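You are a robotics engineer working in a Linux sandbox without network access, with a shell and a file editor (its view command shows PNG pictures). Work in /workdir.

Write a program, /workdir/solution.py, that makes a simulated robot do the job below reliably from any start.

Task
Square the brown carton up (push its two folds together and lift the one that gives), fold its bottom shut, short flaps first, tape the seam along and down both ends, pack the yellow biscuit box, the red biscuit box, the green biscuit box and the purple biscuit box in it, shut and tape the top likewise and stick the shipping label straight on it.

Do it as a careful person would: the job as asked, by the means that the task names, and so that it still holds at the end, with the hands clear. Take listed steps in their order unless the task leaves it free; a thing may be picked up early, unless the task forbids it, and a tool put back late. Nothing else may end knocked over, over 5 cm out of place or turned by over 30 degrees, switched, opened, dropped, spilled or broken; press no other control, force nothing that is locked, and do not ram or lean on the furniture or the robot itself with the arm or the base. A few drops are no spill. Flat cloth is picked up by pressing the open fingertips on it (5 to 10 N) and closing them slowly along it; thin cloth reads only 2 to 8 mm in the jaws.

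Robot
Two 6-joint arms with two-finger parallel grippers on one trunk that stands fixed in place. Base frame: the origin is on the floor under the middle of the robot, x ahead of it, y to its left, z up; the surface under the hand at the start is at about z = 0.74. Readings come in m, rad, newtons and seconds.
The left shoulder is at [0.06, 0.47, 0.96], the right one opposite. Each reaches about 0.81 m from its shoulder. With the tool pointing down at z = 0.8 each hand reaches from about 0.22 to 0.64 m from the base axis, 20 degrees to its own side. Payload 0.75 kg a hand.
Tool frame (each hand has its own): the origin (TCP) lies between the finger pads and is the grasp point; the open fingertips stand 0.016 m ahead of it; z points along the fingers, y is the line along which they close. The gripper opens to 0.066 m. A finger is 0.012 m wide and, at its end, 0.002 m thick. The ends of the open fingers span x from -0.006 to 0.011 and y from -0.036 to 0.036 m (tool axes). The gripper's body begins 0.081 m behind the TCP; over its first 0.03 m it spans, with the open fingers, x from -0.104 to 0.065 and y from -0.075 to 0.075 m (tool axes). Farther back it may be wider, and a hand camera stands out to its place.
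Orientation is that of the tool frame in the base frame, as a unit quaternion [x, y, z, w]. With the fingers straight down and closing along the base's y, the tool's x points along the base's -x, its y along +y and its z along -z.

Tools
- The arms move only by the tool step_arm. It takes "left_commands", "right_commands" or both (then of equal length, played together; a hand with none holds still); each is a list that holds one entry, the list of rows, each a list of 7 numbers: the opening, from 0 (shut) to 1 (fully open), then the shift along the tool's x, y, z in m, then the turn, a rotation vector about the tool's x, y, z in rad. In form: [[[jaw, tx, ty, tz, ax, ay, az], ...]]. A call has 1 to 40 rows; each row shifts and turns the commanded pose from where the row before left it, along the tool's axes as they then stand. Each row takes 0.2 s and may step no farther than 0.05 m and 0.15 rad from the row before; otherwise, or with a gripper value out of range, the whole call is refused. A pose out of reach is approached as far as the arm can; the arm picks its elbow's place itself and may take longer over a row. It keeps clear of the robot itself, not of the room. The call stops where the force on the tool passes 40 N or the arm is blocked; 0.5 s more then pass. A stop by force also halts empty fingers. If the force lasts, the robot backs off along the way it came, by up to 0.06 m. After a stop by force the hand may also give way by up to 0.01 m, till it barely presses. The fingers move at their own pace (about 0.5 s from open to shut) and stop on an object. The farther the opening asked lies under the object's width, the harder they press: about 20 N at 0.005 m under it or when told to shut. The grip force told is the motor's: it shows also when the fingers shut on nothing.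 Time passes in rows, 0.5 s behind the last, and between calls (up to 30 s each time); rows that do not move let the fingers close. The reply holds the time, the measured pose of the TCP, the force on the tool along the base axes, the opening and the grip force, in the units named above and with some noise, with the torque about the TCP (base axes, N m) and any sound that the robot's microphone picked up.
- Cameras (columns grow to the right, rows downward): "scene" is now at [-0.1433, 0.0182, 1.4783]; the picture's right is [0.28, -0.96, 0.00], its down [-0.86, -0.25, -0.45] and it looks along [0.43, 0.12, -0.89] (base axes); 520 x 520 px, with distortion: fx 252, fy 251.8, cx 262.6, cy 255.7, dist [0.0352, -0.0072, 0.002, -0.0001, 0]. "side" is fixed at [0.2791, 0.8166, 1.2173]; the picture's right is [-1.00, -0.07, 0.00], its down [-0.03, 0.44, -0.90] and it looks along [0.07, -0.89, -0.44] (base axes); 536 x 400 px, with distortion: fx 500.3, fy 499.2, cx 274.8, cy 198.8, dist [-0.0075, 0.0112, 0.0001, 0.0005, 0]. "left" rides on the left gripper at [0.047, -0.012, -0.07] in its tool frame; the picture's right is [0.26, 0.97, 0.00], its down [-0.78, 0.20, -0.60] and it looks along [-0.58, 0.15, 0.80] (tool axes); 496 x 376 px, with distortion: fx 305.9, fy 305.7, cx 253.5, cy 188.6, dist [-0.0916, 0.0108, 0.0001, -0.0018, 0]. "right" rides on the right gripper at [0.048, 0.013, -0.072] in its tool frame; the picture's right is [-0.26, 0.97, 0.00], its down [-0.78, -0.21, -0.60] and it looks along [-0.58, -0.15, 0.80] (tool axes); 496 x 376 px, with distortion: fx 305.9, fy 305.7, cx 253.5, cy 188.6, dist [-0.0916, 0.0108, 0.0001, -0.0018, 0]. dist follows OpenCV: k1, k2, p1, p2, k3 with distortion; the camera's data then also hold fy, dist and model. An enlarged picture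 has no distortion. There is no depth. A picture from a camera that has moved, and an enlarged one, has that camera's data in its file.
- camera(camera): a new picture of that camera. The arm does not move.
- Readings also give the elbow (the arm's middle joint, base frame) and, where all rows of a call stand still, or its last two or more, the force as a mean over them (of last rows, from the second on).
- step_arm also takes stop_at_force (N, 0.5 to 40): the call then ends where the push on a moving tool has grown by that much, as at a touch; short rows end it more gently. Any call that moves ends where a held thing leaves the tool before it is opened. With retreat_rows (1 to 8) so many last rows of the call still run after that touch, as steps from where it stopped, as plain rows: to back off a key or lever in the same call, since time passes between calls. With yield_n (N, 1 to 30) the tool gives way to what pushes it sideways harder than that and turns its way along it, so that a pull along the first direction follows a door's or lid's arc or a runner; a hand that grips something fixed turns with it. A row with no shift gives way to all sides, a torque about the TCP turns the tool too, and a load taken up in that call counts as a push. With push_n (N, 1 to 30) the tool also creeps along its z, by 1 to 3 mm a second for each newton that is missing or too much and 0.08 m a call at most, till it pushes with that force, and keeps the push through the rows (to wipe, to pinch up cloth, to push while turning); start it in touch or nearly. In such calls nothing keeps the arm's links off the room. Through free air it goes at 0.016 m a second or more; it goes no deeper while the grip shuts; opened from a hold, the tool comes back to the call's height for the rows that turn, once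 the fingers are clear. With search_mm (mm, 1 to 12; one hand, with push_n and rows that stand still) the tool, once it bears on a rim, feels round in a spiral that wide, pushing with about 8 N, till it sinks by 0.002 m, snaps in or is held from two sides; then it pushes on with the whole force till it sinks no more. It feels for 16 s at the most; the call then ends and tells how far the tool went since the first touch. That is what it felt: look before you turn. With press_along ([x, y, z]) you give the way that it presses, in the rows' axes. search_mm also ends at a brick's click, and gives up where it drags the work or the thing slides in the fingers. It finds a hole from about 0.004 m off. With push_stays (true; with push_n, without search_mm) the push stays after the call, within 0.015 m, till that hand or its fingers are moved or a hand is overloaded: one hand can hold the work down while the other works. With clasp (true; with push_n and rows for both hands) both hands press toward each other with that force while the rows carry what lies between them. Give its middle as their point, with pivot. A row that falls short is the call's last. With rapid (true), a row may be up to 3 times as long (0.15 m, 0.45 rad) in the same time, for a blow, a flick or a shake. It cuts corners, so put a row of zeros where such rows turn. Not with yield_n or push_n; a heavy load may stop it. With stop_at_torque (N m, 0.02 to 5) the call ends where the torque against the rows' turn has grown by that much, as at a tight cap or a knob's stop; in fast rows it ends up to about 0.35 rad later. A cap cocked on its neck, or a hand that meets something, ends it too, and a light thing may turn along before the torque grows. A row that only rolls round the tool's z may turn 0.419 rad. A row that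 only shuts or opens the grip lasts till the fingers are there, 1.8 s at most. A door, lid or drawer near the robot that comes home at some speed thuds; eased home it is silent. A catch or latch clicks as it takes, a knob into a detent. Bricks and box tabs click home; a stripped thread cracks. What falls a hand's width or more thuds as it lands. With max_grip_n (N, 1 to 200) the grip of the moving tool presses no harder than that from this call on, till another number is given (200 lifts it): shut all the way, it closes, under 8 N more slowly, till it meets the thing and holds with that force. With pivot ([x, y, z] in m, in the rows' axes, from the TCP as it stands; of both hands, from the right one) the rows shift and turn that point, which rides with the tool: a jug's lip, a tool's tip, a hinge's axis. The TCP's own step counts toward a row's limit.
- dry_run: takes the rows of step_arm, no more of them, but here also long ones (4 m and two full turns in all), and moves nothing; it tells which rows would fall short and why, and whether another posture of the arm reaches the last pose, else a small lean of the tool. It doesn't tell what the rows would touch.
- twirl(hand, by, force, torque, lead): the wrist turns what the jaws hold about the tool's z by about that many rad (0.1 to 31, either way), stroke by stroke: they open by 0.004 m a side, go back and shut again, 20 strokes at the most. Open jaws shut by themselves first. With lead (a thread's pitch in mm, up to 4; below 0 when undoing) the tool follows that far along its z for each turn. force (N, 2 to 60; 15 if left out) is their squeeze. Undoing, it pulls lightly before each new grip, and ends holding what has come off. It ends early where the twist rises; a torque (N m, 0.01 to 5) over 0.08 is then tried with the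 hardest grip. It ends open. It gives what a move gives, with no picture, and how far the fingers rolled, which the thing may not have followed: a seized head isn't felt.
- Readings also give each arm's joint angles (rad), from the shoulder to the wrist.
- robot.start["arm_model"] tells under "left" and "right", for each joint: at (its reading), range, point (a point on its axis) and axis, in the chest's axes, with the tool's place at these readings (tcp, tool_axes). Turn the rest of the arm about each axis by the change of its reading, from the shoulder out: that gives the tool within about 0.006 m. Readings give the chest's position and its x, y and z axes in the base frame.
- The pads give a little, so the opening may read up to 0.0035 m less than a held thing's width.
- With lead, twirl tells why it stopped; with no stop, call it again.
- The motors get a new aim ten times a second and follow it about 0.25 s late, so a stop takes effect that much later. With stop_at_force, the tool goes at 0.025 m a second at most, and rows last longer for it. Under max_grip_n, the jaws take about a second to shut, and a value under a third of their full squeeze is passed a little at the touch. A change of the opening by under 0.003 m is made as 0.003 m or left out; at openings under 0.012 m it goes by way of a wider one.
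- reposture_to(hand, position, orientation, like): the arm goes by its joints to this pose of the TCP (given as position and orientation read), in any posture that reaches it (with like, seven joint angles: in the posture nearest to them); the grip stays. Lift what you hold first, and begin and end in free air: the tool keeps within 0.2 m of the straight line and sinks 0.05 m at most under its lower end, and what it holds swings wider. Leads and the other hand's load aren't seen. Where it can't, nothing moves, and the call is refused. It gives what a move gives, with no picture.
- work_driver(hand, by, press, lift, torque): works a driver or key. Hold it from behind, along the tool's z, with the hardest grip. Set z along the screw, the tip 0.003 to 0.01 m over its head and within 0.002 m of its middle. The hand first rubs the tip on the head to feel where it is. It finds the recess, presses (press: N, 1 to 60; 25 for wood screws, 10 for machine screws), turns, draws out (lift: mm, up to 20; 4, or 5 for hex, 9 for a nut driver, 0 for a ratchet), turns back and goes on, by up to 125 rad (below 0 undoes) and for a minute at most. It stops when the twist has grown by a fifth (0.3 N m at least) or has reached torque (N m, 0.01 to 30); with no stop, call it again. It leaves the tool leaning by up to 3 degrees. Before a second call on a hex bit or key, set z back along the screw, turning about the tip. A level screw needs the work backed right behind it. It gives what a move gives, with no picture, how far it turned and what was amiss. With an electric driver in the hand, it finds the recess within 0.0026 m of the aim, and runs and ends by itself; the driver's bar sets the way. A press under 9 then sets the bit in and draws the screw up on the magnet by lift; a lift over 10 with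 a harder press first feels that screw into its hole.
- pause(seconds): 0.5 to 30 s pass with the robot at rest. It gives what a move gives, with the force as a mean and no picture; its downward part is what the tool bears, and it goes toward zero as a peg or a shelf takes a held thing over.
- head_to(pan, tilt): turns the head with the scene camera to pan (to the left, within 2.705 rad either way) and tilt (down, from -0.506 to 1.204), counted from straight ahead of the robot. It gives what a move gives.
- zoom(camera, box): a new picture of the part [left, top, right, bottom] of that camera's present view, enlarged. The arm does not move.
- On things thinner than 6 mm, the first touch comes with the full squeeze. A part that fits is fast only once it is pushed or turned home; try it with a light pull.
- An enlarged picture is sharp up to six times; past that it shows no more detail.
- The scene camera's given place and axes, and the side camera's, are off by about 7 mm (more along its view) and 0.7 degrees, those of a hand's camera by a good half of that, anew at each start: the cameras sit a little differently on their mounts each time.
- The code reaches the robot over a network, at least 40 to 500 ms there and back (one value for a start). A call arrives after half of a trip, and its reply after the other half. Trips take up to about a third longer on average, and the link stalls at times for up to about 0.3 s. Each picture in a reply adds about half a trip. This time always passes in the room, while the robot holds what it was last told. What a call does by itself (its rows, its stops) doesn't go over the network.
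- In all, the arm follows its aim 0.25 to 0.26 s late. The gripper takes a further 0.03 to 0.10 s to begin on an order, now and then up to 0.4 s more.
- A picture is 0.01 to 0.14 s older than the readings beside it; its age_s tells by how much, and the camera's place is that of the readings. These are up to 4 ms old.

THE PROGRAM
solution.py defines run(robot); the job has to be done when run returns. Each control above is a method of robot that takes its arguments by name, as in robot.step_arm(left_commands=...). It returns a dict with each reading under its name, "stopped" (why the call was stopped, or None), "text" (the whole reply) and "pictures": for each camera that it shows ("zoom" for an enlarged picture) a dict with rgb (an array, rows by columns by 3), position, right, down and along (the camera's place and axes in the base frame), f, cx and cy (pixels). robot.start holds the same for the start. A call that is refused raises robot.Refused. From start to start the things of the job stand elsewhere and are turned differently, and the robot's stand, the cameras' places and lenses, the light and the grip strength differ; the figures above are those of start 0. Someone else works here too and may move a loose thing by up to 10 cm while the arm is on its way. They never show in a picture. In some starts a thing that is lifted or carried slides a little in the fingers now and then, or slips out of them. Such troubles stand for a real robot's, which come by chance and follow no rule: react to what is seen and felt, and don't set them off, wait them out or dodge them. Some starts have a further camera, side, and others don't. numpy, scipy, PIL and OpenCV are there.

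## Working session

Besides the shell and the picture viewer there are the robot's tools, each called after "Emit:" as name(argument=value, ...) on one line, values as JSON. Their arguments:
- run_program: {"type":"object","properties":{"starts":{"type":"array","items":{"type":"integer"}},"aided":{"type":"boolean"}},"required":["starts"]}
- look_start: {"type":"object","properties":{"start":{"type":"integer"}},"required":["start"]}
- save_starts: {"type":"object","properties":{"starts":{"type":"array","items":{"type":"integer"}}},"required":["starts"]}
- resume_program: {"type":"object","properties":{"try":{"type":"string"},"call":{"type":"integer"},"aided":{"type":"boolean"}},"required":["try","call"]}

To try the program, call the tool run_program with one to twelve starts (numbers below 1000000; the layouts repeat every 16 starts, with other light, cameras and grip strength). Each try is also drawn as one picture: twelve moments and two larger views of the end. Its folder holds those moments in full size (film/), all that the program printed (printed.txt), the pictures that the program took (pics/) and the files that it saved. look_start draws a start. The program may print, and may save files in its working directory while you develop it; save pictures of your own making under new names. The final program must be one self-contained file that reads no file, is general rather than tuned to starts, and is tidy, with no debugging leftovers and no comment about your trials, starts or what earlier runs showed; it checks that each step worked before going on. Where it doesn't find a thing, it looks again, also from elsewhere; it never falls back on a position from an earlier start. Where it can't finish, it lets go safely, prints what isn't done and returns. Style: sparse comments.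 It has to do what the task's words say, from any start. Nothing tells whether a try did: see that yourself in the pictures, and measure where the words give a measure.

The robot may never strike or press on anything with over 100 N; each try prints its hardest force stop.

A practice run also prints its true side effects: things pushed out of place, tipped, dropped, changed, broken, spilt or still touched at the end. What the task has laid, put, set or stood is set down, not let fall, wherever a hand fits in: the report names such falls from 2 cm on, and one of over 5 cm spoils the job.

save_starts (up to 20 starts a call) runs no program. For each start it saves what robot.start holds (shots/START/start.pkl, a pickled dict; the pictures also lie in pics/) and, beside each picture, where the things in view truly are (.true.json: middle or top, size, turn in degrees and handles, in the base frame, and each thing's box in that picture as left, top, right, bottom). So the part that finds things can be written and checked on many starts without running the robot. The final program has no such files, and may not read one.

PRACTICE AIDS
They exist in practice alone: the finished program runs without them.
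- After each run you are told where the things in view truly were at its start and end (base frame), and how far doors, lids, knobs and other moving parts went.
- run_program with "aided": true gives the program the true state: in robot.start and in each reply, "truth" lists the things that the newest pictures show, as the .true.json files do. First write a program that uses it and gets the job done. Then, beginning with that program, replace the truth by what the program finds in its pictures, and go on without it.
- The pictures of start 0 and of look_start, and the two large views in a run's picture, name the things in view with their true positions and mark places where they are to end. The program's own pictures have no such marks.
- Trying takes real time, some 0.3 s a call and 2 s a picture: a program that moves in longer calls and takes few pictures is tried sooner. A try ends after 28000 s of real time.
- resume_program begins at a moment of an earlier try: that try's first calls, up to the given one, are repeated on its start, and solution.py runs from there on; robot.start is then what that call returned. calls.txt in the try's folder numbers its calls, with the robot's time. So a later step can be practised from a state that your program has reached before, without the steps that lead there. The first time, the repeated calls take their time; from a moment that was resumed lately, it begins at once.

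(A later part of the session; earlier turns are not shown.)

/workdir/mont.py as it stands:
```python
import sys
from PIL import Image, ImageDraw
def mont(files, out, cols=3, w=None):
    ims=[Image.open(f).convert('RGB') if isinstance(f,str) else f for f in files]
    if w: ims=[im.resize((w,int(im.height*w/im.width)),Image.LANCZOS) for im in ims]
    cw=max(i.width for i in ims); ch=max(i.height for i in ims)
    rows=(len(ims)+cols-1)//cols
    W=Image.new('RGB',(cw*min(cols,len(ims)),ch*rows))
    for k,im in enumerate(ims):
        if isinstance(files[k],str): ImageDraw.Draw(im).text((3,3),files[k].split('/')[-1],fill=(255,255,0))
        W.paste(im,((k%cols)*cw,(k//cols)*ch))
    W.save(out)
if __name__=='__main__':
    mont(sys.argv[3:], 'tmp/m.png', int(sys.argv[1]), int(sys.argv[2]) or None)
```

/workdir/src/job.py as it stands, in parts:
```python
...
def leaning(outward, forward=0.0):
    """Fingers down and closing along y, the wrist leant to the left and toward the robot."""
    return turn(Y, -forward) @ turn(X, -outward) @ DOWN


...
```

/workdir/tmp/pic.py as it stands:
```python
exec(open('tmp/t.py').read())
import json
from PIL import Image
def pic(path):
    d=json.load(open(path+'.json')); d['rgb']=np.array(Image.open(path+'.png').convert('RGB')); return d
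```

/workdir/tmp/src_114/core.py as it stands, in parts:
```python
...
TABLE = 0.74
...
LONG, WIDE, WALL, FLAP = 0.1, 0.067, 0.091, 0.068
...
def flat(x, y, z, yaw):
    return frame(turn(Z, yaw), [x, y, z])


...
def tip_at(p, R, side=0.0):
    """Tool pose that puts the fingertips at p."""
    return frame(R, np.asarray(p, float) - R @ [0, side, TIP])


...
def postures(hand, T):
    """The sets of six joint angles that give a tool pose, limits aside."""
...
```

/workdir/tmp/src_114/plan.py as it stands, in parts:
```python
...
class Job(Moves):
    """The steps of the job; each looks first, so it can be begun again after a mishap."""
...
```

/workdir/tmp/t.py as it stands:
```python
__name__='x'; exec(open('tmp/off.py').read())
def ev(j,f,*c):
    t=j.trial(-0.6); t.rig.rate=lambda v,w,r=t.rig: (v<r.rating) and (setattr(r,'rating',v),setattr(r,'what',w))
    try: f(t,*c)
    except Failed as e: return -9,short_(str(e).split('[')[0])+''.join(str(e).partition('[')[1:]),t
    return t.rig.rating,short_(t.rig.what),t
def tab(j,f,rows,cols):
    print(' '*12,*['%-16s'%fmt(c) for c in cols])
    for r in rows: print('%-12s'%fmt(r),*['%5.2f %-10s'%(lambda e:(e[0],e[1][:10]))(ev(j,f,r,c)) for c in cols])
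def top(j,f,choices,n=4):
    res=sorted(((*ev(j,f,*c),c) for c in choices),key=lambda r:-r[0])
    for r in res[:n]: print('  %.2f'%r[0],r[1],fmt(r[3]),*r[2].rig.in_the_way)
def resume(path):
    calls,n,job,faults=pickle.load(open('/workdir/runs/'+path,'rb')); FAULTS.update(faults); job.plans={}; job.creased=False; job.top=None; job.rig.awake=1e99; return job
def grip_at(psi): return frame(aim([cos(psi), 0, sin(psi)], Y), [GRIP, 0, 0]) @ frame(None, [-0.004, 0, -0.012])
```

```bash
cd /workdir && cat > tmp/q2.py <<'E'
exec(open('tmp/pic.py').read())
j=resume('116_start70/cp1.pkl')
for x,y,yaw in ((0.32,-0.02,0),(0.319,-0.019,-1),(0.32,-0.03,0),(0.32,-0.01,0),(0.32,0.0,0)):
  F=flat(x,y,TABLE,yaw)
  for hx,fw in ((-0.035,27),(-0.025,15),(-0.025,21),(-0.035,33)):
    out=[]
    for up in (0.1,0.07,0.04,0):
        T=F@tip_at([hx,0.012+LONG,up],leaning(34,fw),-0.0015)
        out.append(str(np.round(postures('left',T)[0][3:],2).tolist()))
    print(x,y,yaw,hx,fw,*out)
E
python3 tmp/q2.py; sed -n 1,120p tmp/off.py
```

```text
0.32 -0.02 0 -0.035 27 [-2.69, 0.13, -2.77] [-2.89, 0.23, -2.57] [-2.97, 0.32, -2.49] [-3.01, 0.45, -2.44]
0.32 -0.02 0 -0.025 15 [1.1, 0.18, -0.26] [1.68, 0.16, -0.85] [2.19, 0.2, -1.36] [2.53, 0.28, -1.72]
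0.32 -0.02 0 -0.025 21 [1.74, 0.07, -0.92] [2.64, 0.13, -1.82] [2.85, 0.22, -2.04] [2.95, 0.34, -2.14]
0.32 -0.02 0 -0.035 33 [-2.5, 0.26, -2.98] [-2.67, 0.35, -2.79] [-2.77, 0.45, -2.69] [-2.84, 0.56, -2.61]
0.319 -0.019 -1 -0.035 27 [-2.86, 0.12, -2.63] [-2.99, 0.23, -2.5] [-3.03, 0.33, -2.45] [-3.06, 0.45, -2.42]
0.319 -0.019 -1 -0.025 15 [1.12, 0.2, -0.3] [1.65, 0.18, -0.84] [2.12, 0.21, -1.32] [2.47, 0.29, -1.68]
0.319 -0.019 -1 -0.025 21 [1.69, 0.08, -0.89] [2.51, 0.14, -1.72] [2.77, 0.23, -1.98] [2.9, 0.34, -2.11]
0.319 -0.019 -1 -0.035 33 [-2.58, 0.25, -2.92] [-2.74, 0.35, -2.75] [-2.83, 0.45, -2.66] [-2.89, 0.56, -2.59]
0.32 -0.03 0 -0.035 27 [-2.55, 0.12, -2.9] [-2.82, 0.21, -2.62] [-2.92, 0.31, -2.52] [-2.98, 0.42, -2.46]
0.32 -0.03 0 -0.025 15 [1.02, 0.18, -0.16] [1.61, 0.15, -0.76] [2.15, 0.18, -1.31] [2.53, 0.26, -1.69]
0.32 -0.03 0 -0.025 21 [1.55, 0.05, -0.72] [2.66, 0.11, -1.83] [2.88, 0.2, -2.05] [2.98, 0.31, -2.15]
0.32 -0.03 0 -0.035 33 [-2.42, 0.26, -3.04] [-2.62, 0.34, -2.84] [-2.73, 0.43, -2.72] [-2.81, 0.54, -2.63]
0.32 -0.01 0 -0.035 27 [-2.81, 0.14, -2.66] [-2.96, 0.24, -2.52] [-3.01, 0.34, -2.46] [-3.04, 0.47, -2.42]
0.32 -0.01 0 -0.025 15 [1.17, 0.19, -0.35] [1.74, 0.17, -0.92] [2.21, 0.21, -1.4] [2.53, 0.3, -1.73]
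0.32 -0.01 0 -0.025 21 [1.86, 0.08, -1.06] [2.61, 0.15, -1.81] [2.82, 0.24, -2.03] [2.93, 0.36, -2.14]
0.32 -0.01 0 -0.035 33 [-2.57, 0.27, -2.92] [-2.73, 0.37, -2.76] [-2.81, 0.46, -2.66] [-2.87, 0.58, -2.59]
0.32 0.0 0 -0.035 27 [-2.92, 0.14, -2.57] [-3.02, 0.26, -2.47] [-3.05, 0.36, -2.43] [-3.07, 0.49, -2.41]
0.32 0.0 0 -0.025 15 [1.24, 0.19, -0.43] [1.79, 0.19, -0.99] [2.22, 0.23, -1.43] [2.53, 0.32, -1.75]
0.32 0.0 0 -0.025 21 [1.93, 0.09, -1.14] [2.59, 0.17, -1.8] [2.8, 0.26, -2.02] [2.91, 0.38, -2.13]
0.32 0.0 0 -0.035 33 [-2.63, 0.28, -2.87] [-2.77, 0.38, -2.72] [-2.85, 0.48, -2.64] [-2.91, 0.61, -2.57]
# think the whole job through on the layouts: python3 tmp/off.py [-v] 0 1 2
exec(open('tmp/ld.py').read()); exec(open('tmp/lays.py').read())
import time,os
Rig.enter=_enter
V='-v' in sys.argv
def short_(w): return w.replace('left','L').replace('right','R').replace(' hand','').replace(' and ','/').replace('the ','').replace(' cannot','!').replace('gun ','').replace(' ','')[:14]
_rate=Rehearsal.rate
def rate(s,v,what):
    if v<s.rating: s.what=what
    _rate(s,v,what)
Rehearsal.rate=rate; Rehearsal.what=''
def fmt(c):
    if isinstance(c,np.ndarray) and c.shape==(4,4): return '(%.3f %.3f %.0f)'%tuple(place_of(c))
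    if isinstance(c,(tuple,list)): return '['+' '.join(map(fmt,c))+']'
    return '%.3g'%c if isinstance(c,float) else str(c)
def setup(s):
    L=layout(s); _,rig=fake(); rig.room=room_of(L)
    for n in BISCUITS: rig.room[n].colour=n
    for h in HANDS: rig.arms[h].rebase(PARK[h],postures(h,PARK[h])[0])
    class S: seen={'gun':[],**{n:[rig.room[n]] for n in BISCUITS}}; last={'gun':[*at(L['gun'],ROLL)[:2],yaw_of(L['gun'])],'feeder':place_of(rig.room['label'].T),**{n:np.array([*place_of(rig.room[n].T),0]) for n in BISCUITS}}
    rig.awake=1e99; j=Job(rig,S); j.C=L['flat']; j.G=L['gun']; j=j.trial(-0.6); j.rig.rate=lambda v,w,r=j.rig: (v<r.rating) and (setattr(r,'rating',v),setattr(r,'what',w))
    return j
def note(self,*w):
    if self is TOP[0] and (w[0].startswith(('rated','aside','packing'))) and V: print('    ',*map(fmt,w))
    elif self is TOP[0] and w[0]=='aside': print('aside',w[1],end=' ')
Moves.note=note; TOP=[None]
Foresight.contents=lambda s,C: {n for n in BISCUITS if n not in s.rig.room}
Foresight.between_fingers=lambda s,h,b: b
Foresight.whiteness=lambda s,*a: float('label' not in s.rig.room)
Rehearsal.opening=lambda s,h: 0.05
from collections import Counter as Cnt
WHY=Cnt(); _fi=Failed.__init__
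def fi(self,m):
    _fi(self,m); f=sys._getframe(1); names=[]
    while f: names.append(f.f_code.co_name); f=f.f_back
    mv=[n for n in names if n in vars(Moves) and n not in ('both','enter_both','roll','poise','choose','perform','plan','rating','park','jaws')]
    if 'for it' not in m: WHY[(mv or ['-'])[0]+':'+short_(m.replace('no room: ','').split('[')[0].split(' its')[0])]+=1
Failed.__init__=fi
if __name__=='__main__':
  for s in [int(a) for a in sys.argv[1:] if a.isdigit()]:
    j=TOP[0]=setup(s); work=list(WORK.items())[1:]; print('==',s,end='\n' if V else ' ')
    for n,(name,step) in enumerate(work):
        if n>=int(os.environ.get('TO',99)): break
        t0=time.time(); j.rig.rating=1; j.rig.what=''; j.rig.in_the_way=set(); WHY.clear()
        try:
            if n==0 and 'TO' not in os.environ: j.make_room(*[w[1] for w in work[:7]])
            step(j)
        except Failed as e: print(name,'FAILED',e,WHY.most_common(6)); break
        if V and j.rig.rating<0.7: print('    why',WHY.most_common(5))
        print(f'{step.__name__} {j.rig.rating:.2f}',short_(j.rig.what),*j.rig.in_the_way,f'{time.time()-t0:.0f}s',end='\n' if V else ' | ',flush=True)
    print()
```

```bash
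cd /workdir && cat > tmp/q1.py <<'E'
exec(open('tmp/pic.py').read())
j=resume('116_start70/cp1.pkl')
hands=((-0.035, 27),(-0.035,30),(-0.03,30),(-0.04,30),(-0.03,33),(-0.025,30))
print(' '*20,*['%-18s'%str(h) for h in hands])
for x,y,yaw in ((0.32,-0.02,0),(0.32,-0.02,1.5),(0.319,-0.019,-1),(0.319,-0.019,-2.5),(0.323,-0.018,-1),(0.323,-0.018,1),(0.316,-0.02,0),(0.316,-0.02,-1.5),(0.32,-0.03,0)):
    F=flat(x,y,TABLE,yaw)
    print('%-20s'%str((x,y,yaw)),*['%5.2f %-12s'%(lambda e:(e[0],e[1][:12]))(ev(j,Job.square,F,2.9,0.09,*h)) for h in hands])
E
python3 tmp/q1.py; grep -h "rated square" runs/1[01]*/log.txt | awk '{print $(NF-1),$NF}' | sort | uniq -c; grep -n '"label"' src/*.py | cut -c1-170
```

```text
                     (-0.035, 27)       (-0.035, 30)       (-0.03, 30)        (-0.04, 30)        (-0.03, 33)        (-0.025, 30)      
(0.32, -0.02, 0)      0.68 L/deck        0.46 L/deck        0.65 L/table       0.10 L/deck        0.46 L/table       0.51 L/label     
(0.32, -0.02, 1.5)    0.42 L/deck        0.18 L/deck        0.53 L/table      -0.18 L/deck        0.31 L/deck        0.53 L/table     
(0.319, -0.019, -1)  -9.00 L!followitsw  0.49 L/deck        0.60 L/label       0.13 L/deck        0.46 L/table       0.24 L/label     
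(0.319, -0.019, -2.5) -9.00 L!followitsw  0.54 L/label       0.14 L/label       0.28 L/deck        0.32 L/label       0.01 L/label     
(0.323, -0.018, -1)  -9.00 L!followitsw  0.65 L/table       0.31 L/label       0.41 L/deck        0.46 L/table       0.04 L/label     
(0.323, -0.018, 1)    0.69 L/table       0.49 L/deck        0.65 L/table       0.13 L/deck        0.46 L/table       0.54 L/label     
(0.316, -0.02, 0)     0.40 L/deck        0.18 L/deck        0.53 L/deck       -0.18 L/deck        0.30 L/deck        0.65 L/table     
(0.316, -0.02, -1.5) -9.00 L!followitsw  0.32 L/deck        0.65 L/table      -0.04 L/deck        0.40 L/deck        0.33 L/label     
(0.32, -0.03, 0)     -9.00 L!followitsw  0.46 L/deck        0.65 L/table       0.10 L/deck        0.46 L/table       0.58 L/label     
      4 -0.025 15]
      1 -0.025 21]
      2 -0.035 27]
src/dev.py:88:    elif name in ("feeder", "label") and "shipping label" in TRUTH:
src/exp.py:29:    job.sight.last["feeder"] = np.array([0.345, 0.192, 8.2]); job.rig.room.pop("label", None)
src/job.py:649:        rig.room.pop("label", None)
src/sight.py:337:        return moved(*self.find("label", lambda *p: [Block(moved(*p), LABEL, "white")], guess, doubt, 0.11, lambda _: [guess], 0.35))
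```

```bash
cd /workdir && cut -c1-200 runs/116_start73/log.txt | sed -n '/step 1/,$p' | head -60; sed -n 108,165p runs/114_start73/calls.txt | awk '{printf "%s:%s ", $1,$4}'; cat tmp/peek.py
```

```text
## step 1 squaring the carton try 0 call 111 t=139 real=123
  119 see carton [0.334 -0.0303 -2.23 3.24] 0.80 ?
  rated rehearse 0.92 [(0.334 -0.030 -2)]
  felt [2.38 1.32]
  ahead 6 0.133
  ahead 7.5 1.3
  ahead 13 0.586
  ahead 20 -0.0627
  142 30: lag [-1 -1 0] [4 0 1] o 0.0 66.0 0.334 -0.037 -2 th29 
  ahead 30 -0.206
  ahead 45 0.837
  ahead 60 -0.186
  146 75: lag [-0 -0 -1] [5 -0 -1] o 0.0 66.0 0.330 -0.076 -2 th77 tilt4 z0.815 
  ahead 75 0.435
  ahead 90 10.2
  ahead 105 14.7
  ahead 120 12.3
  151 137: lag [0 -4 10] [-4 2 -2] o 0.0 66.0 0.330 -0.109 -3 th135 tilt34 z0.865 
  ahead 137 -5.97
  161 see carton [0.333 -0.0925 -1.99 79.5] 0.75 ?
## step 2 standing it bottom up try 0 call 161 t=244 real=170
!! CRASH SystemError('stop') [('carry_out', 2365), ('job_note', 2482)]
108:zoom 109:zoom 110:zoom 111:zoom 112:zoom 113:zoom 114:zoom 115:zoom 116:zoom 117:zoom 118:zoom 119:pause 120:zoom 121:step_arm 122:step_arm 123:step_arm 124:step_arm 125:step_arm 126:step_arm 127:zoom 128:step_arm 129:step_arm 130:step_arm 131:step_arm 132:step_arm 133:step_arm 134:step_arm 135:step_arm 136:step_arm 137:step_arm 138:step_arm 139:step_arm 140:step_arm 141:step_arm 142:step_arm 143:step_arm 144:step_arm 145:step_arm 146:step_arm 147:step_arm 148:step_arm 149:step_arm 150:step_arm 151:step_arm 152:step_arm 153:step_arm 154:step_arm 155:step_arm 156:step_arm 157:step_arm 158:step_arm 159:zoom 160:zoom 161:zoom 162:zoom 163:zoom 164:zoom 165:pause import cv2, numpy as np
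def run(robot):
    s = robot.start
    with open("log.txt", "w") as f:
        print("\n".join(l[:200] for l in s["text"].split("\n") if not l.startswith(("truth", "chest", "head"))), file=f)
        for n, box in enumerate(BOXES):
            r = robot.zoom(camera="scene", box=box); cv2.imwrite(f"z{n}.jpg", r["pictures"]["zoom"]["rgb"][..., ::-1])
        for t in r.get("truth", []):
            if "carton" in t["name"] and "flap" not in t["name"]: print(t["name"], t.get("centre"), t.get("tilt"), t.get("now"), file=f)
        for c in ("left", "right", "side"):
            try: cv2.imwrite(f"{c}.jpg", robot.camera(camera=c)["pictures"][c]["rgb"][..., ::-1])
            except Exception: pass
```

```bash
cd /workdir && sed -n 121,175p runs/114_start73/calls.txt | awk '{printf "%s:%s(%s) ", $1,substr($4,1,4),$2}'; echo; sed -n 121,161p runs/116_start73/calls.txt | awk '{printf "%s:%s(%s) ", $1,substr($4,1,4),$2}'; ls runs/114_start73/pics | sed -n 60,100p | tr '\n' ' '; cat runs/114_start73/printed.txt | tail -5
```

```text
121:step(196.6) 122:step(200.3) 123:step(203.1) 124:step(205.1) 125:step(206.1) 126:step(207.1) 127:zoom(207.2) 128:step(209.4) 129:step(210.4) 130:step(211.4) 131:step(212.4) 132:step(213.4) 133:step(214.4) 134:step(215.4) 135:step(217.1) 136:step(218.1) 137:step(219.1) 138:step(220.1) 139:step(221.1) 140:step(221.9) 141:step(223.4) 142:step(224.5) 143:step(225.5) 144:step(226.9) 145:step(228.9) 146:step(230.1) 147:step(231.3) 148:step(235.2) 149:step(238.1) 150:step(239.3) 151:step(240.7) 152:step(241.9) 153:step(243.6) 154:step(245.0) 155:step(246.6) 156:step(248.0) 157:step(249.5) 158:step(251.0) 159:zoom(251.1) 160:zoom(251.3) 161:zoom(251.6) 162:zoom(251.9) 163:zoom(252.2) 164:zoom(252.5) 165:paus(253.8) 166:zoom(256.8) 167:zoom(257.3) 168:zoom(263.6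) 169:step(275.9) 170:step(279.7) 171:step(280.9) 172:came(281.1) 173:step(284.9) 174:step(295.6) 175:step(300.6) 
121:step(186.6) 122:step(189.6) 123:step(191.7) 124:step(192.9) 125:step(193.9) 126:zoom(194.0) 127:step(196.1) 128:step(197.1) 129:step(198.1) 130:step(199.1) 131:step(200.2) 132:step(201.2) 133:step(202.8) 134:step(203.8) 135:step(204.8) 136:step(205.8) 137:step(206.8) 138:step(207.7) 139:step(209.2) 140:step(210.2) 141:step(211.3) 142:step(212.6) 143:zoom(212.7) 144:step(214.2) 145:step(215.4) 146:step(216.4) 147:zoom(216.5) 148:step(217.8) 149:step(219.0) 150:step(220.4) 151:step(221.8) 152:zoom(221.9) 153:paus(228.6) 154:step(230.4) 155:step(231.9) 156:step(233.3) 157:step(235.5) 158:step(236.8) 159:step(240.6) 160:step(243.7) 161:zoom(243.8) 041_left.png 045_left.json 045_left.png 048_left.json 048_left.png 052_left.json 052_left.png 055_left.json 055_left.png 059_left.json 059_left.png 062_left.json 062_left.png 066_left.json 066_left.png 070_left.json 070_left.png 076_left.json 076_left.png 081_right.json 081_right.png 085_right.json 085_right.png 089_right.json 089_right.png 092_right.json 092_right.png 096_right.json 096_right.png 099_right.json 099_right.png 103_right.json 103_right.png 106_right.json 106_right.png 110_right.json 110_right.png 114_right.json 114_right.png 117_right.json 117_right.png     ~~~~^^^^^^^^^^^^^^^^
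  File "solution.py", line 1468, in square
    rig.settle(*HANDS[shut:], within=0.0007)
                ~~~~~^^^^^^^
TypeError: slice indices must be integers or None or have an __index__ method
```

```bash
cd /workdir && (cat tmp/peek.py; echo "BOXES=[[170,170,350,350]]") > solution.py
```

```text
(no output)
```

Emit:
resume_program(try="114_start73", call=144, aided=true)

```text
start 73: the program ran to its end; ended at 228 s after 4 calls; force stops 0; side effects: parcel is still touched; parcel back is still touched; parcel left is still touched; picture: runs/117_start73/film.png
truly, at the start (base frame, m): brown carton middle [0.333, -0.03, 0.742], turned -92.0 degrees; yellow biscuit box middle [0.448, 0.117, 0.756], turned -18.0 degrees; brown carton inside top [0.294, -0.028, 0.811], turned -92.0 degrees; red biscuit box middle [0.585, 0.002, 0.756], turned 97.0 degrees; green biscuit box middle [0.578, -0.109, 0.756], turned 19.0 degrees; purple biscuit box middle [0.591, -0.203, 0.756], turned -3.0 degrees; shipping label middle [0.541, 0.221, 0.815], turned -87.0 degrees; brown carton left wall middle [0.334, 0.003, 0.748], turned to 2.0 degrees (shut 90.0, open 0.0); brown carton left bottom flap middle [0.258, 0.006, 0.748], turned to 0.0 degrees (shut 90.0, open 0.0); brown carton left top flap middle [0.411, 0.0, 0.748], turned to 0.0 degrees (shut 90.0, open 0.0); chocolate tart middle [0.333, 0.337, 0.759], turned -90.0 degrees; brown carton front bottom flap middle [0.253, -0.027, 0.742], turned to 0.0 degrees (shut 90.0, open 0.0); cashew cookie middle [0.391, 0.337, 0.759], turned 4.0 degrees; brown carton front top flap middle [0.413, -0.033, 0.742], turned to 0.0 degrees (shut 90.0, open 0.0); cashew cookie middle [0.449, 0.337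, 0.759], turned 51.0 degrees; label feeder middle [0.579, 0.223, 0.777], turned -87.0 degrees
truly, at the end (base frame, m): brown carton middle [0.336, -0.033, 0.756], turned -93.0 degrees; yellow biscuit box middle [0.448, 0.117, 0.756], turned -18.0 degrees; brown carton inside top [0.297, -0.022, 0.825], turned -93.0 degrees; red biscuit box middle [0.585, 0.002, 0.756], turned 97.0 degrees; green biscuit box middle [0.578, -0.109, 0.756], turned 19.0 degrees; purple biscuit box middle [0.591, -0.203, 0.756], turned -3.0 degrees; shipping label middle [0.541, 0.221, 0.815], turned -87.0 degrees; brown carton right wall middle [0.328, -0.197, 0.788], turned to 8.3 degrees (shut 90.0, open 0.0); brown carton left wall middle [0.338, 0.002, 0.765], turned to 8.3 degrees (shut 90.0, open 0.0); brown carton back wall middle [0.33, -0.162, 0.797], turned to 171.7 degrees (shut 90.0, open 0.0); brown carton right bottom flap middle [0.252, -0.193, 0.788], turned to -0.0 degrees (shut 90.0, open 0.0); brown carton right top flap middle [0.404, -0.201, 0.788], turned to -0.0 degrees (shut 90.0, open 0.0); brown carton left bottom flap middle [0.262, 0.006, 0.765], turned to 0.0 degrees (shut 90.0, open 0.0); brown carton back bottom flap middle [0.25, -0.158, 0.797], turned to 0.0 degrees (shut 90.0, open 0.0); brown carton left top flap middle [0.414, -0.002, 0.765], turned to 0.0 degrees (shut 90.0, open 0.0); brown carton back top flap middle [0.41, -0.166, 0.797], turned to 0.0 degrees (shut 90.0, open 0.0)
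truly, parts that move: brown carton left wall turns from 90 (shut) to 0 (open) degrees: 2 at the start, 2 to 8.3 on the way, 8.3 at the end; brown carton left bottom flap turns from 90 (shut) to 0 (open) degrees: 0 at the start, 0 to 0 on the way, 0 at the end; brown carton left top flap turns from 90 (shut) to 0 (open) degrees: 0 at the start, 0 to 0 on the way, 0 at the end; brown carton front bottom flap turns from 90 (shut) to 0 (open) degrees: 0 at the start, 0 to 0 on the way, 0 at the end; brown carton front top flap turns from 90 (shut) to 0 (open) degrees: 0 at the start, 0 to 0 on the way, 0 at the end; brown carton back wall turns from 90 (shut) to 0 (open) degrees: 178 at the start, 171.7 to 178 on the way, 171.7 at the end; brown carton back top flap turns from 90 (shut) to 0 (open) degrees: 0 at the start, 0 to 0 on the way, 0 at the end; brown carton back bottom flap turns from 90 (shut) to 0 (open) degrees: 0 at the start, 0 to 0 on the way, 0 at the end
```

```bash
cd /workdir && cat runs/117_start73/log.txt | cut -c1-160; python3 mont.py 2 560 runs/117_start73/z0.jpg runs/117_start73/left.jpg runs/117_start73/right.jpg $(ls runs/117_start73/side.jpg 2>/dev/null)
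```

```text
time_s: 226.9
left_position: [0.3414, 0.0759, 0.7562]
left_orientation: [0.018, 0.956, -0.291, 0.014]
left_ft_force: [-4.4, 19.5, 1.2]
left_torque: [-0.02, 0.01, -0.28]
left_opening: 0.0
left_grip_force: 16.5
left_joint angles: [0.794, 0.628, 0.0, 1.902, 1.211, 0.417, -0.332]
left_elbow: [0.2169, 0.31, 1.168]
right_position: [0.3253, -0.2352, 0.8317]
right_orientation: [0.084, 0.987, 0.134, -0.018]
right_ft_force: [-1.7, -14.3, -4.5]
right_torque: [-0.42, 0.0, 0.05]
right_opening: 0.066
right_grip_force: 0.8
right_joint angles: [0.595, 0.197, 0.0, 2.187, 0.389, 0.651, 0.466]
right_elbow: [0.1571, -0.4038, 1.2419]
left joints allow a turn about the tool's z of: [2.618, -3.316]
right joints allow a turn about the tool's z of: [2.618, -3.491]
brown carton [0.336, -0.033, 0.757] 8 None
brown carton inside None None None
brown carton right wall [0.328, -0.197, 0.789] None 6.5
brown carton left wall [0.338, 0.002, 0.764] None 6.5
brown carton back wall [0.33, -0.163, 0.796] None 173.5
```

View /workdir/tmp/m.png

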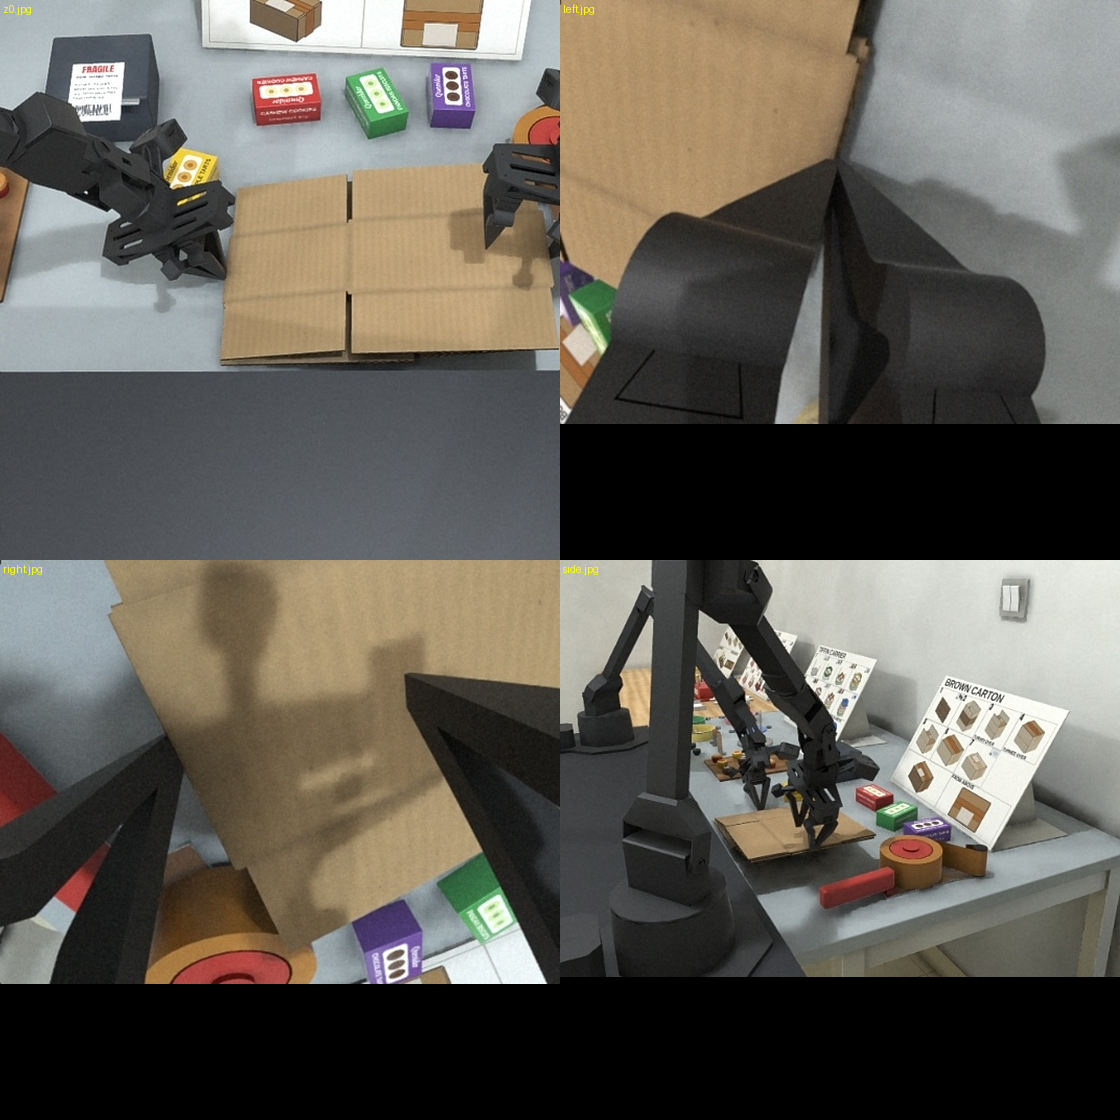

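Emit:
resume_program(try="114_start73", call=146, aided=true)

```text
start 73: the program ran to its end; ended at 231 s after 4 calls; force stops 0; side effects: parcel is still touched; picture: runs/118_start73/film.png
truly, at the start (base frame, m): brown carton middle [0.333, -0.03, 0.742], turned -92.0 degrees; yellow biscuit box middle [0.448, 0.117, 0.756], turned -18.0 degrees; brown carton inside top [0.294, -0.028, 0.811], turned -92.0 degrees; red biscuit box middle [0.585, 0.002, 0.756], turned 97.0 degrees; green biscuit box middle [0.578, -0.109, 0.756], turned 19.0 degrees; purple biscuit box middle [0.591, -0.203, 0.756], turned -3.0 degrees; shipping label middle [0.541, 0.221, 0.815], turned -87.0 degrees; brown carton left wall middle [0.334, 0.003, 0.748], turned to 2.0 degrees (shut 90.0, open 0.0); brown carton left bottom flap middle [0.258, 0.006, 0.748], turned to 0.0 degrees (shut 90.0, open 0.0); brown carton left top flap middle [0.411, 0.0, 0.748], turned to 0.0 degrees (shut 90.0, open 0.0); chocolate tart middle [0.333, 0.337, 0.759], turned -90.0 degrees; brown carton front bottom flap middle [0.253, -0.027, 0.742], turned to 0.0 degrees (shut 90.0, open 0.0); cashew cookie middle [0.391, 0.337, 0.759], turned 4.0 degrees; brown carton front top flap middle [0.413, -0.033, 0.742], turned to 0.0 degrees (shut 90.0, open 0.0); cashew cookie middle [0.449, 0.337, 0.759], turned 51.0 degrees; label feeder middle [0.579, 0.223, 0.777], turned -87.0 degrees
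truly, at the end (base frame, m): brown carton middle [0.336, -0.015, 0.744], turned -92.0 degrees; yellow biscuit box middle [0.448, 0.117, 0.756], turned -18.0 degrees; brown carton inside top [0.297, -0.015, 0.813], turned -92.0 degrees; red biscuit box middle [0.585, 0.002, 0.756], turned 97.0 degrees; green biscuit box middle [0.578, -0.109, 0.756], turned 19.0 degrees; purple biscuit box middle [0.591, -0.203, 0.756], turned -3.0 degrees; shipping label middle [0.541, 0.221, 0.815], turned -87.0 degrees; brown carton right wall middle [0.33, -0.183, 0.746], turned to 4.3 degrees (shut 90.0, open 0.0); brown carton left wall middle [0.338, 0.018, 0.753], turned to 4.3 degrees (shut 90.0, open 0.0); brown carton right bottom flap middle [0.254, -0.18, 0.747], turned to -0.0 degrees (shut 90.0, open 0.0); brown carton back wall middle [0.332, -0.15, 0.756], turned to 175.7 degrees (shut 90.0, open 0.0); brown carton left bottom flap middle [0.261, 0.02, 0.754], turned to 0.0 degrees (shut 90.0, open 0.0); brown carton right top flap middle [0.407, -0.185, 0.746], turned to 0.3 degrees (shut 90.0, open 0.0); brown carton left top flap middle [0.414, 0.015, 0.753], turned to 0.0 degrees (shut 90.0, open 0.0); brown carton back bottom flap middle [0.252, -0.147, 0.756], turned to 0.0 degrees (shut 90.0, open 0.0); brown carton front bottom flap middle [0.256, -0.012, 0.745], turned to 0.3 degrees (shut 90.0, open 0.0)
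truly, parts that move: brown carton left wall turns from 90 (shut) to 0 (open) degrees: 2 at the start, 2 to 6.4 on the way, 4.3 at the end; brown carton left bottom flap turns from 90 (shut) to 0 (open) degrees: 0 at the start, 0 to 0 on the way, 0 at the end; brown carton left top flap turns from 90 (shut) to 0 (open) degrees: 0 at the start, 0 to 0 on the way, 0 at the end; brown carton front bottom flap turns from 90 (shut) to 0 (open) degrees: 0 at the start, 0 to 0.3 on the way, 0.3 at the end; brown carton front top flap turns from 90 (shut) to 0 (open) degrees: 0 at the start, 0 to 0 on the way, 0 at the end; brown carton right wall turns from 90 (shut) to 0 (open) degrees: 6.4 at the start, 2.7 to 6.4 on the way, 4.3 at the end; brown carton back wall turns from 90 (shut) to 0 (open) degrees: 173.6 at the start, 173.6 to 177.3 on the way, 175.7 at the end; brown carton right bottom flap turns from 90 (shut) to 0 (open) degrees: -0 at the start, -0 to -0 on the way, -0 at the end
```

```bash
cd /workdir && cat runs/118_start73/log.txt | cut -c1-160 | grep -v "joint\|elbow\|torque\|grip"; python3 mont.py 2 450 runs/118_start73/z0.jpg runs/118_start73/left.jpg
```

```text
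time_s: 230.1
left_position: [0.3403, 0.0954, 0.7583]
left_orientation: [0.015, 0.955, -0.297, 0.01]
left_ft_force: [5.9, -5.9, -6.0]
left_opening: 0.0
right_position: [0.3303, -0.2564, 0.7784]
right_orientation: [0.093, 0.985, 0.143, -0.002]
right_ft_force: [3.9, 3.0, -5.7]
right_opening: 0.066
brown carton [0.336, -0.015, 0.744] 1 None
brown carton inside None None None
brown carton right wall [0.33, -0.183, 0.746] None 4.3
brown carton left wall [0.338, 0.018, 0.753] None 4.3
brown carton back wall [0.332, -0.15, 0.756] None 175.7
```

View /workdir/tmp/m.png

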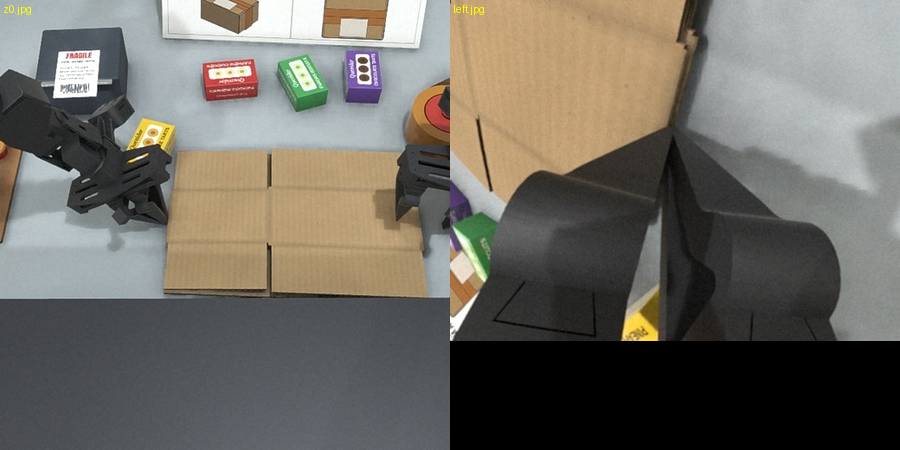

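```bash
cd /workdir && cat > solution.py <<'E'
def run(robot):
    s = robot.start
    with open("log.txt", "w") as f:
        print("\n".join(l[:200] for l in s["text"].split("\n") if "position" in l or "ft_force" in l), file=f)
E
grep -c "did not open" runs/09[6-9]*/log.txt runs/1*/log.txt | grep -v ":0"; grep -h -c "felt" runs/09[6-9]*/log.txt runs/1*/log.txt | paste -sd+ | bc; sed -n 1,138p src/dev.py | grep -n "def run" -A42
```

```text
runs/111_start59/log.txt:1
126:def run(robot):
127-    import warnings; warnings.simplefilter('ignore')
128-    as_module(); OPT.update(OPTIONS); robot = Counter(robot)
129-    try:
130-        if OPT.get("cp"):
131-            CALLS[0], n, job, faults = pickle.load(open("/workdir/runs/" + OPT["cp"], "rb")); FAULTS.update(faults); job.rig.robot = job.sight.robot = robot; job.rig.sounds = ""; job.packed = set(job.packed); job.plans = getattr(job, "plans", {}); job.creased = False; job.label_yaw = None; job.top = getattr(job, "top", None); job.rig.awake = time.monotonic()
132-            if OPT.get("call"): CALLS[0] = OPT["call"]; job.rig.reply = robot.start; job.rig.rebase(*HANDS)
133-        else:
134-            rig = Rig(robot); job, n = Job(rig, Sight(rig)), 0
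135-        OPT.get("main", carry_out)(job, n)
136-        peek(job, "end", 0.15); log("## end", CALLS[0], true_carton(), f"real={time.time() - T0:.0f}")
137-    except Exception as e:
138-        log("!! CRASH", repr(e), [(f.name, f.lineno) for f in traceback.extract_tb(e.__traceback__)[1:]])bash: bc: command not found
```

Emit:
resume_program(try="114_start73", call=134)

```text
start 73: the program ran to its end; ended at 215 s after 0 calls; force stops 0; side effects: none; picture: runs/119_start73/film.png
truly, at the start (base frame, m): brown carton middle [0.333, -0.03, 0.742], turned -92.0 degrees; yellow biscuit box middle [0.448, 0.117, 0.756], turned -18.0 degrees; brown carton inside top [0.294, -0.028, 0.811], turned -92.0 degrees; red biscuit box middle [0.585, 0.002, 0.756], turned 97.0 degrees; green biscuit box middle [0.578, -0.109, 0.756], turned 19.0 degrees; purple biscuit box middle [0.591, -0.203, 0.756], turned -3.0 degrees; shipping label middle [0.541, 0.221, 0.815], turned -87.0 degrees; brown carton left wall middle [0.334, 0.003, 0.748], turned to 2.0 degrees (shut 90.0, open 0.0); brown carton left bottom flap middle [0.258, 0.006, 0.748], turned to 0.0 degrees (shut 90.0, open 0.0); brown carton left top flap middle [0.411, 0.0, 0.748], turned to 0.0 degrees (shut 90.0, open 0.0); chocolate tart middle [0.333, 0.337, 0.759], turned -90.0 degrees; brown carton front bottom flap middle [0.253, -0.027, 0.742], turned to 0.0 degrees (shut 90.0, open 0.0); cashew cookie middle [0.391, 0.337, 0.759], turned 4.0 degrees; brown carton front top flap middle [0.413, -0.033, 0.742], turned to 0.0 degrees (shut 90.0, open 0.0); cashew cookie middle [0.449, 0.337, 0.759], turned 51.0 degrees; label feeder middle [0.579, 0.223, 0.777], turned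 -87.0 degrees
truly, at the end (base frame, m): brown carton middle [0.333, -0.03, 0.742], turned -92.0 degrees; yellow biscuit box middle [0.448, 0.117, 0.756], turned -18.0 degrees; brown carton inside top [0.294, -0.028, 0.811], turned -92.0 degrees; red biscuit box middle [0.585, 0.002, 0.756], turned 97.0 degrees; green biscuit box middle [0.578, -0.109, 0.756], turned 19.0 degrees; purple biscuit box middle [0.591, -0.203, 0.756], turned -3.0 degrees; shipping label middle [0.541, 0.221, 0.815], turned -87.0 degrees; brown carton right wall middle [0.327, -0.198, 0.744], turned to 2.0 degrees (shut 90.0, open 0.0); brown carton back wall middle [0.328, -0.165, 0.75], turned to 178.0 degrees (shut 90.0, open 0.0); brown carton left wall middle [0.334, 0.003, 0.748], turned to 2.0 degrees (shut 90.0, open 0.0); brown carton right top flap middle [0.403, -0.2, 0.744], turned to -0.0 degrees (shut 90.0, open 0.0); brown carton right bottom flap middle [0.251, -0.194, 0.744], turned to -0.0 degrees (shut 90.0, open 0.0); brown carton left bottom flap middle [0.258, 0.006, 0.748], turned to 0.0 degrees (shut 90.0, open 0.0); brown carton back top flap middle [0.408, -0.168, 0.75], turned to 0.0 degrees (shut 90.0, open 0.0); brown carton back bottom flap middle [0.248, -0.162, 0.75], turned to 0.0 degrees (shut 90.0, open 0.0); brown carton left top flap middle [0.411, 0.0, 0.748], turned to 0.0 degrees (shut 90.0, open 0.0)
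truly, parts that move: brown carton left wall turns from 90 (shut) to 0 (open) degrees: 2 at the start, 2 to 2 on the way, 2 at the end; brown carton left bottom flap turns from 90 (shut) to 0 (open) degrees: 0 at the start, 0 to 0 on the way, 0 at the end; brown carton left top flap turns from 90 (shut) to 0 (open) degrees: 0 at the start, 0 to 0 on the way, 0 at the end; brown carton front bottom flap turns from 90 (shut) to 0 (open) degrees: 0 at the start, 0 to 0 on the way, 0 at the end; brown carton front top flap turns from 90 (shut) to 0 (open) degrees: 0 at the start, 0 to 0 on the way, 0 at the end; brown carton back wall turns from 90 (shut) to 0 (open) degrees: 178 at the start, 178 to 178 on the way, 178 at the end; brown carton back top flap turns from 90 (shut) to 0 (open) degrees: 0 at the start, 0 to 0 on the way, 0 at the end; brown carton back bottom flap turns from 90 (shut) to 0 (open) degrees: 0 at the start, 0 to 0 on the way, 0 at the end
```

```bash
cd /workdir && cat runs/119_start73/log.txt; grep -h "felt" runs/09[6-9]*/log.txt runs/1*/log.txt | wc -l; grep -h -B12 "did not open" runs/111_start59/log.txt | cut -c1-110; grep -h "felt" runs/096*/log.txt runs/111*/log.txt | tr '\n' ' '
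```

```text
left_position: [0.3401, 0.091, 0.7545]
left_ft_force: [-5.6, 7.1, 9.2]
right_position: [0.3311, -0.2535, 0.7659]
right_ft_force: [-2.7, -3.6, 16.8]
chest position: [-0.0003, 0.0001, 0.9602]
28
  161 see carton [0.316 -0.116 -13.4 2.82] 0.82 ?
  short [-0.87 1.71] [4.84 1.69] 1.81 6.46
  short [-0.965 -0.475] [1.98 -0.461] 1.81 6.46
  short [-1.07 -0.874] [1.18 -0.97] 1.81 6.46
  183 see carton [0.335 -0.0783 -0.0846 2.95] 0.86 ?
  felt [2.3 0.768]
  ahead 6 9.26
  ahead 7.5 38.1
  ahead 13 37
  ahead 20 27.6
  212 30: lag [14 20 -8] [-2 -16 -6] o 0.0 65.9 0.328 -0.100 6 th2 
  ahead 30 24.9
!! TROUBLE 218 the carton did not open ['square_up', 'open_up', 'square']
  felt [4.94 0.481]   felt [3.8 1.84]   felt [4.33 3.66]   felt [2.24 2.2]   felt [3.92 0.858]   felt [7.23 0.997]   felt [1.28 2.38]   felt [7.65 2.98]   felt [2.21 0.201]   felt [2.59 1.23]   felt [1.9 2.4]   felt [1.84 2.39]   felt [2.65 2.88]   felt [5.58 1.94]   felt [4.44 1.33]   felt [1.2 0.724]   felt [4.31 0.862]   felt [6.98 2.52]   felt [1.02 1.45]   felt [5.4 1.24]   felt [5.5 1.49]   felt [2.3 0.768]   felt [2.16 0.533]   felt [2.79 3.4]   felt [1.16 1.49] 
```

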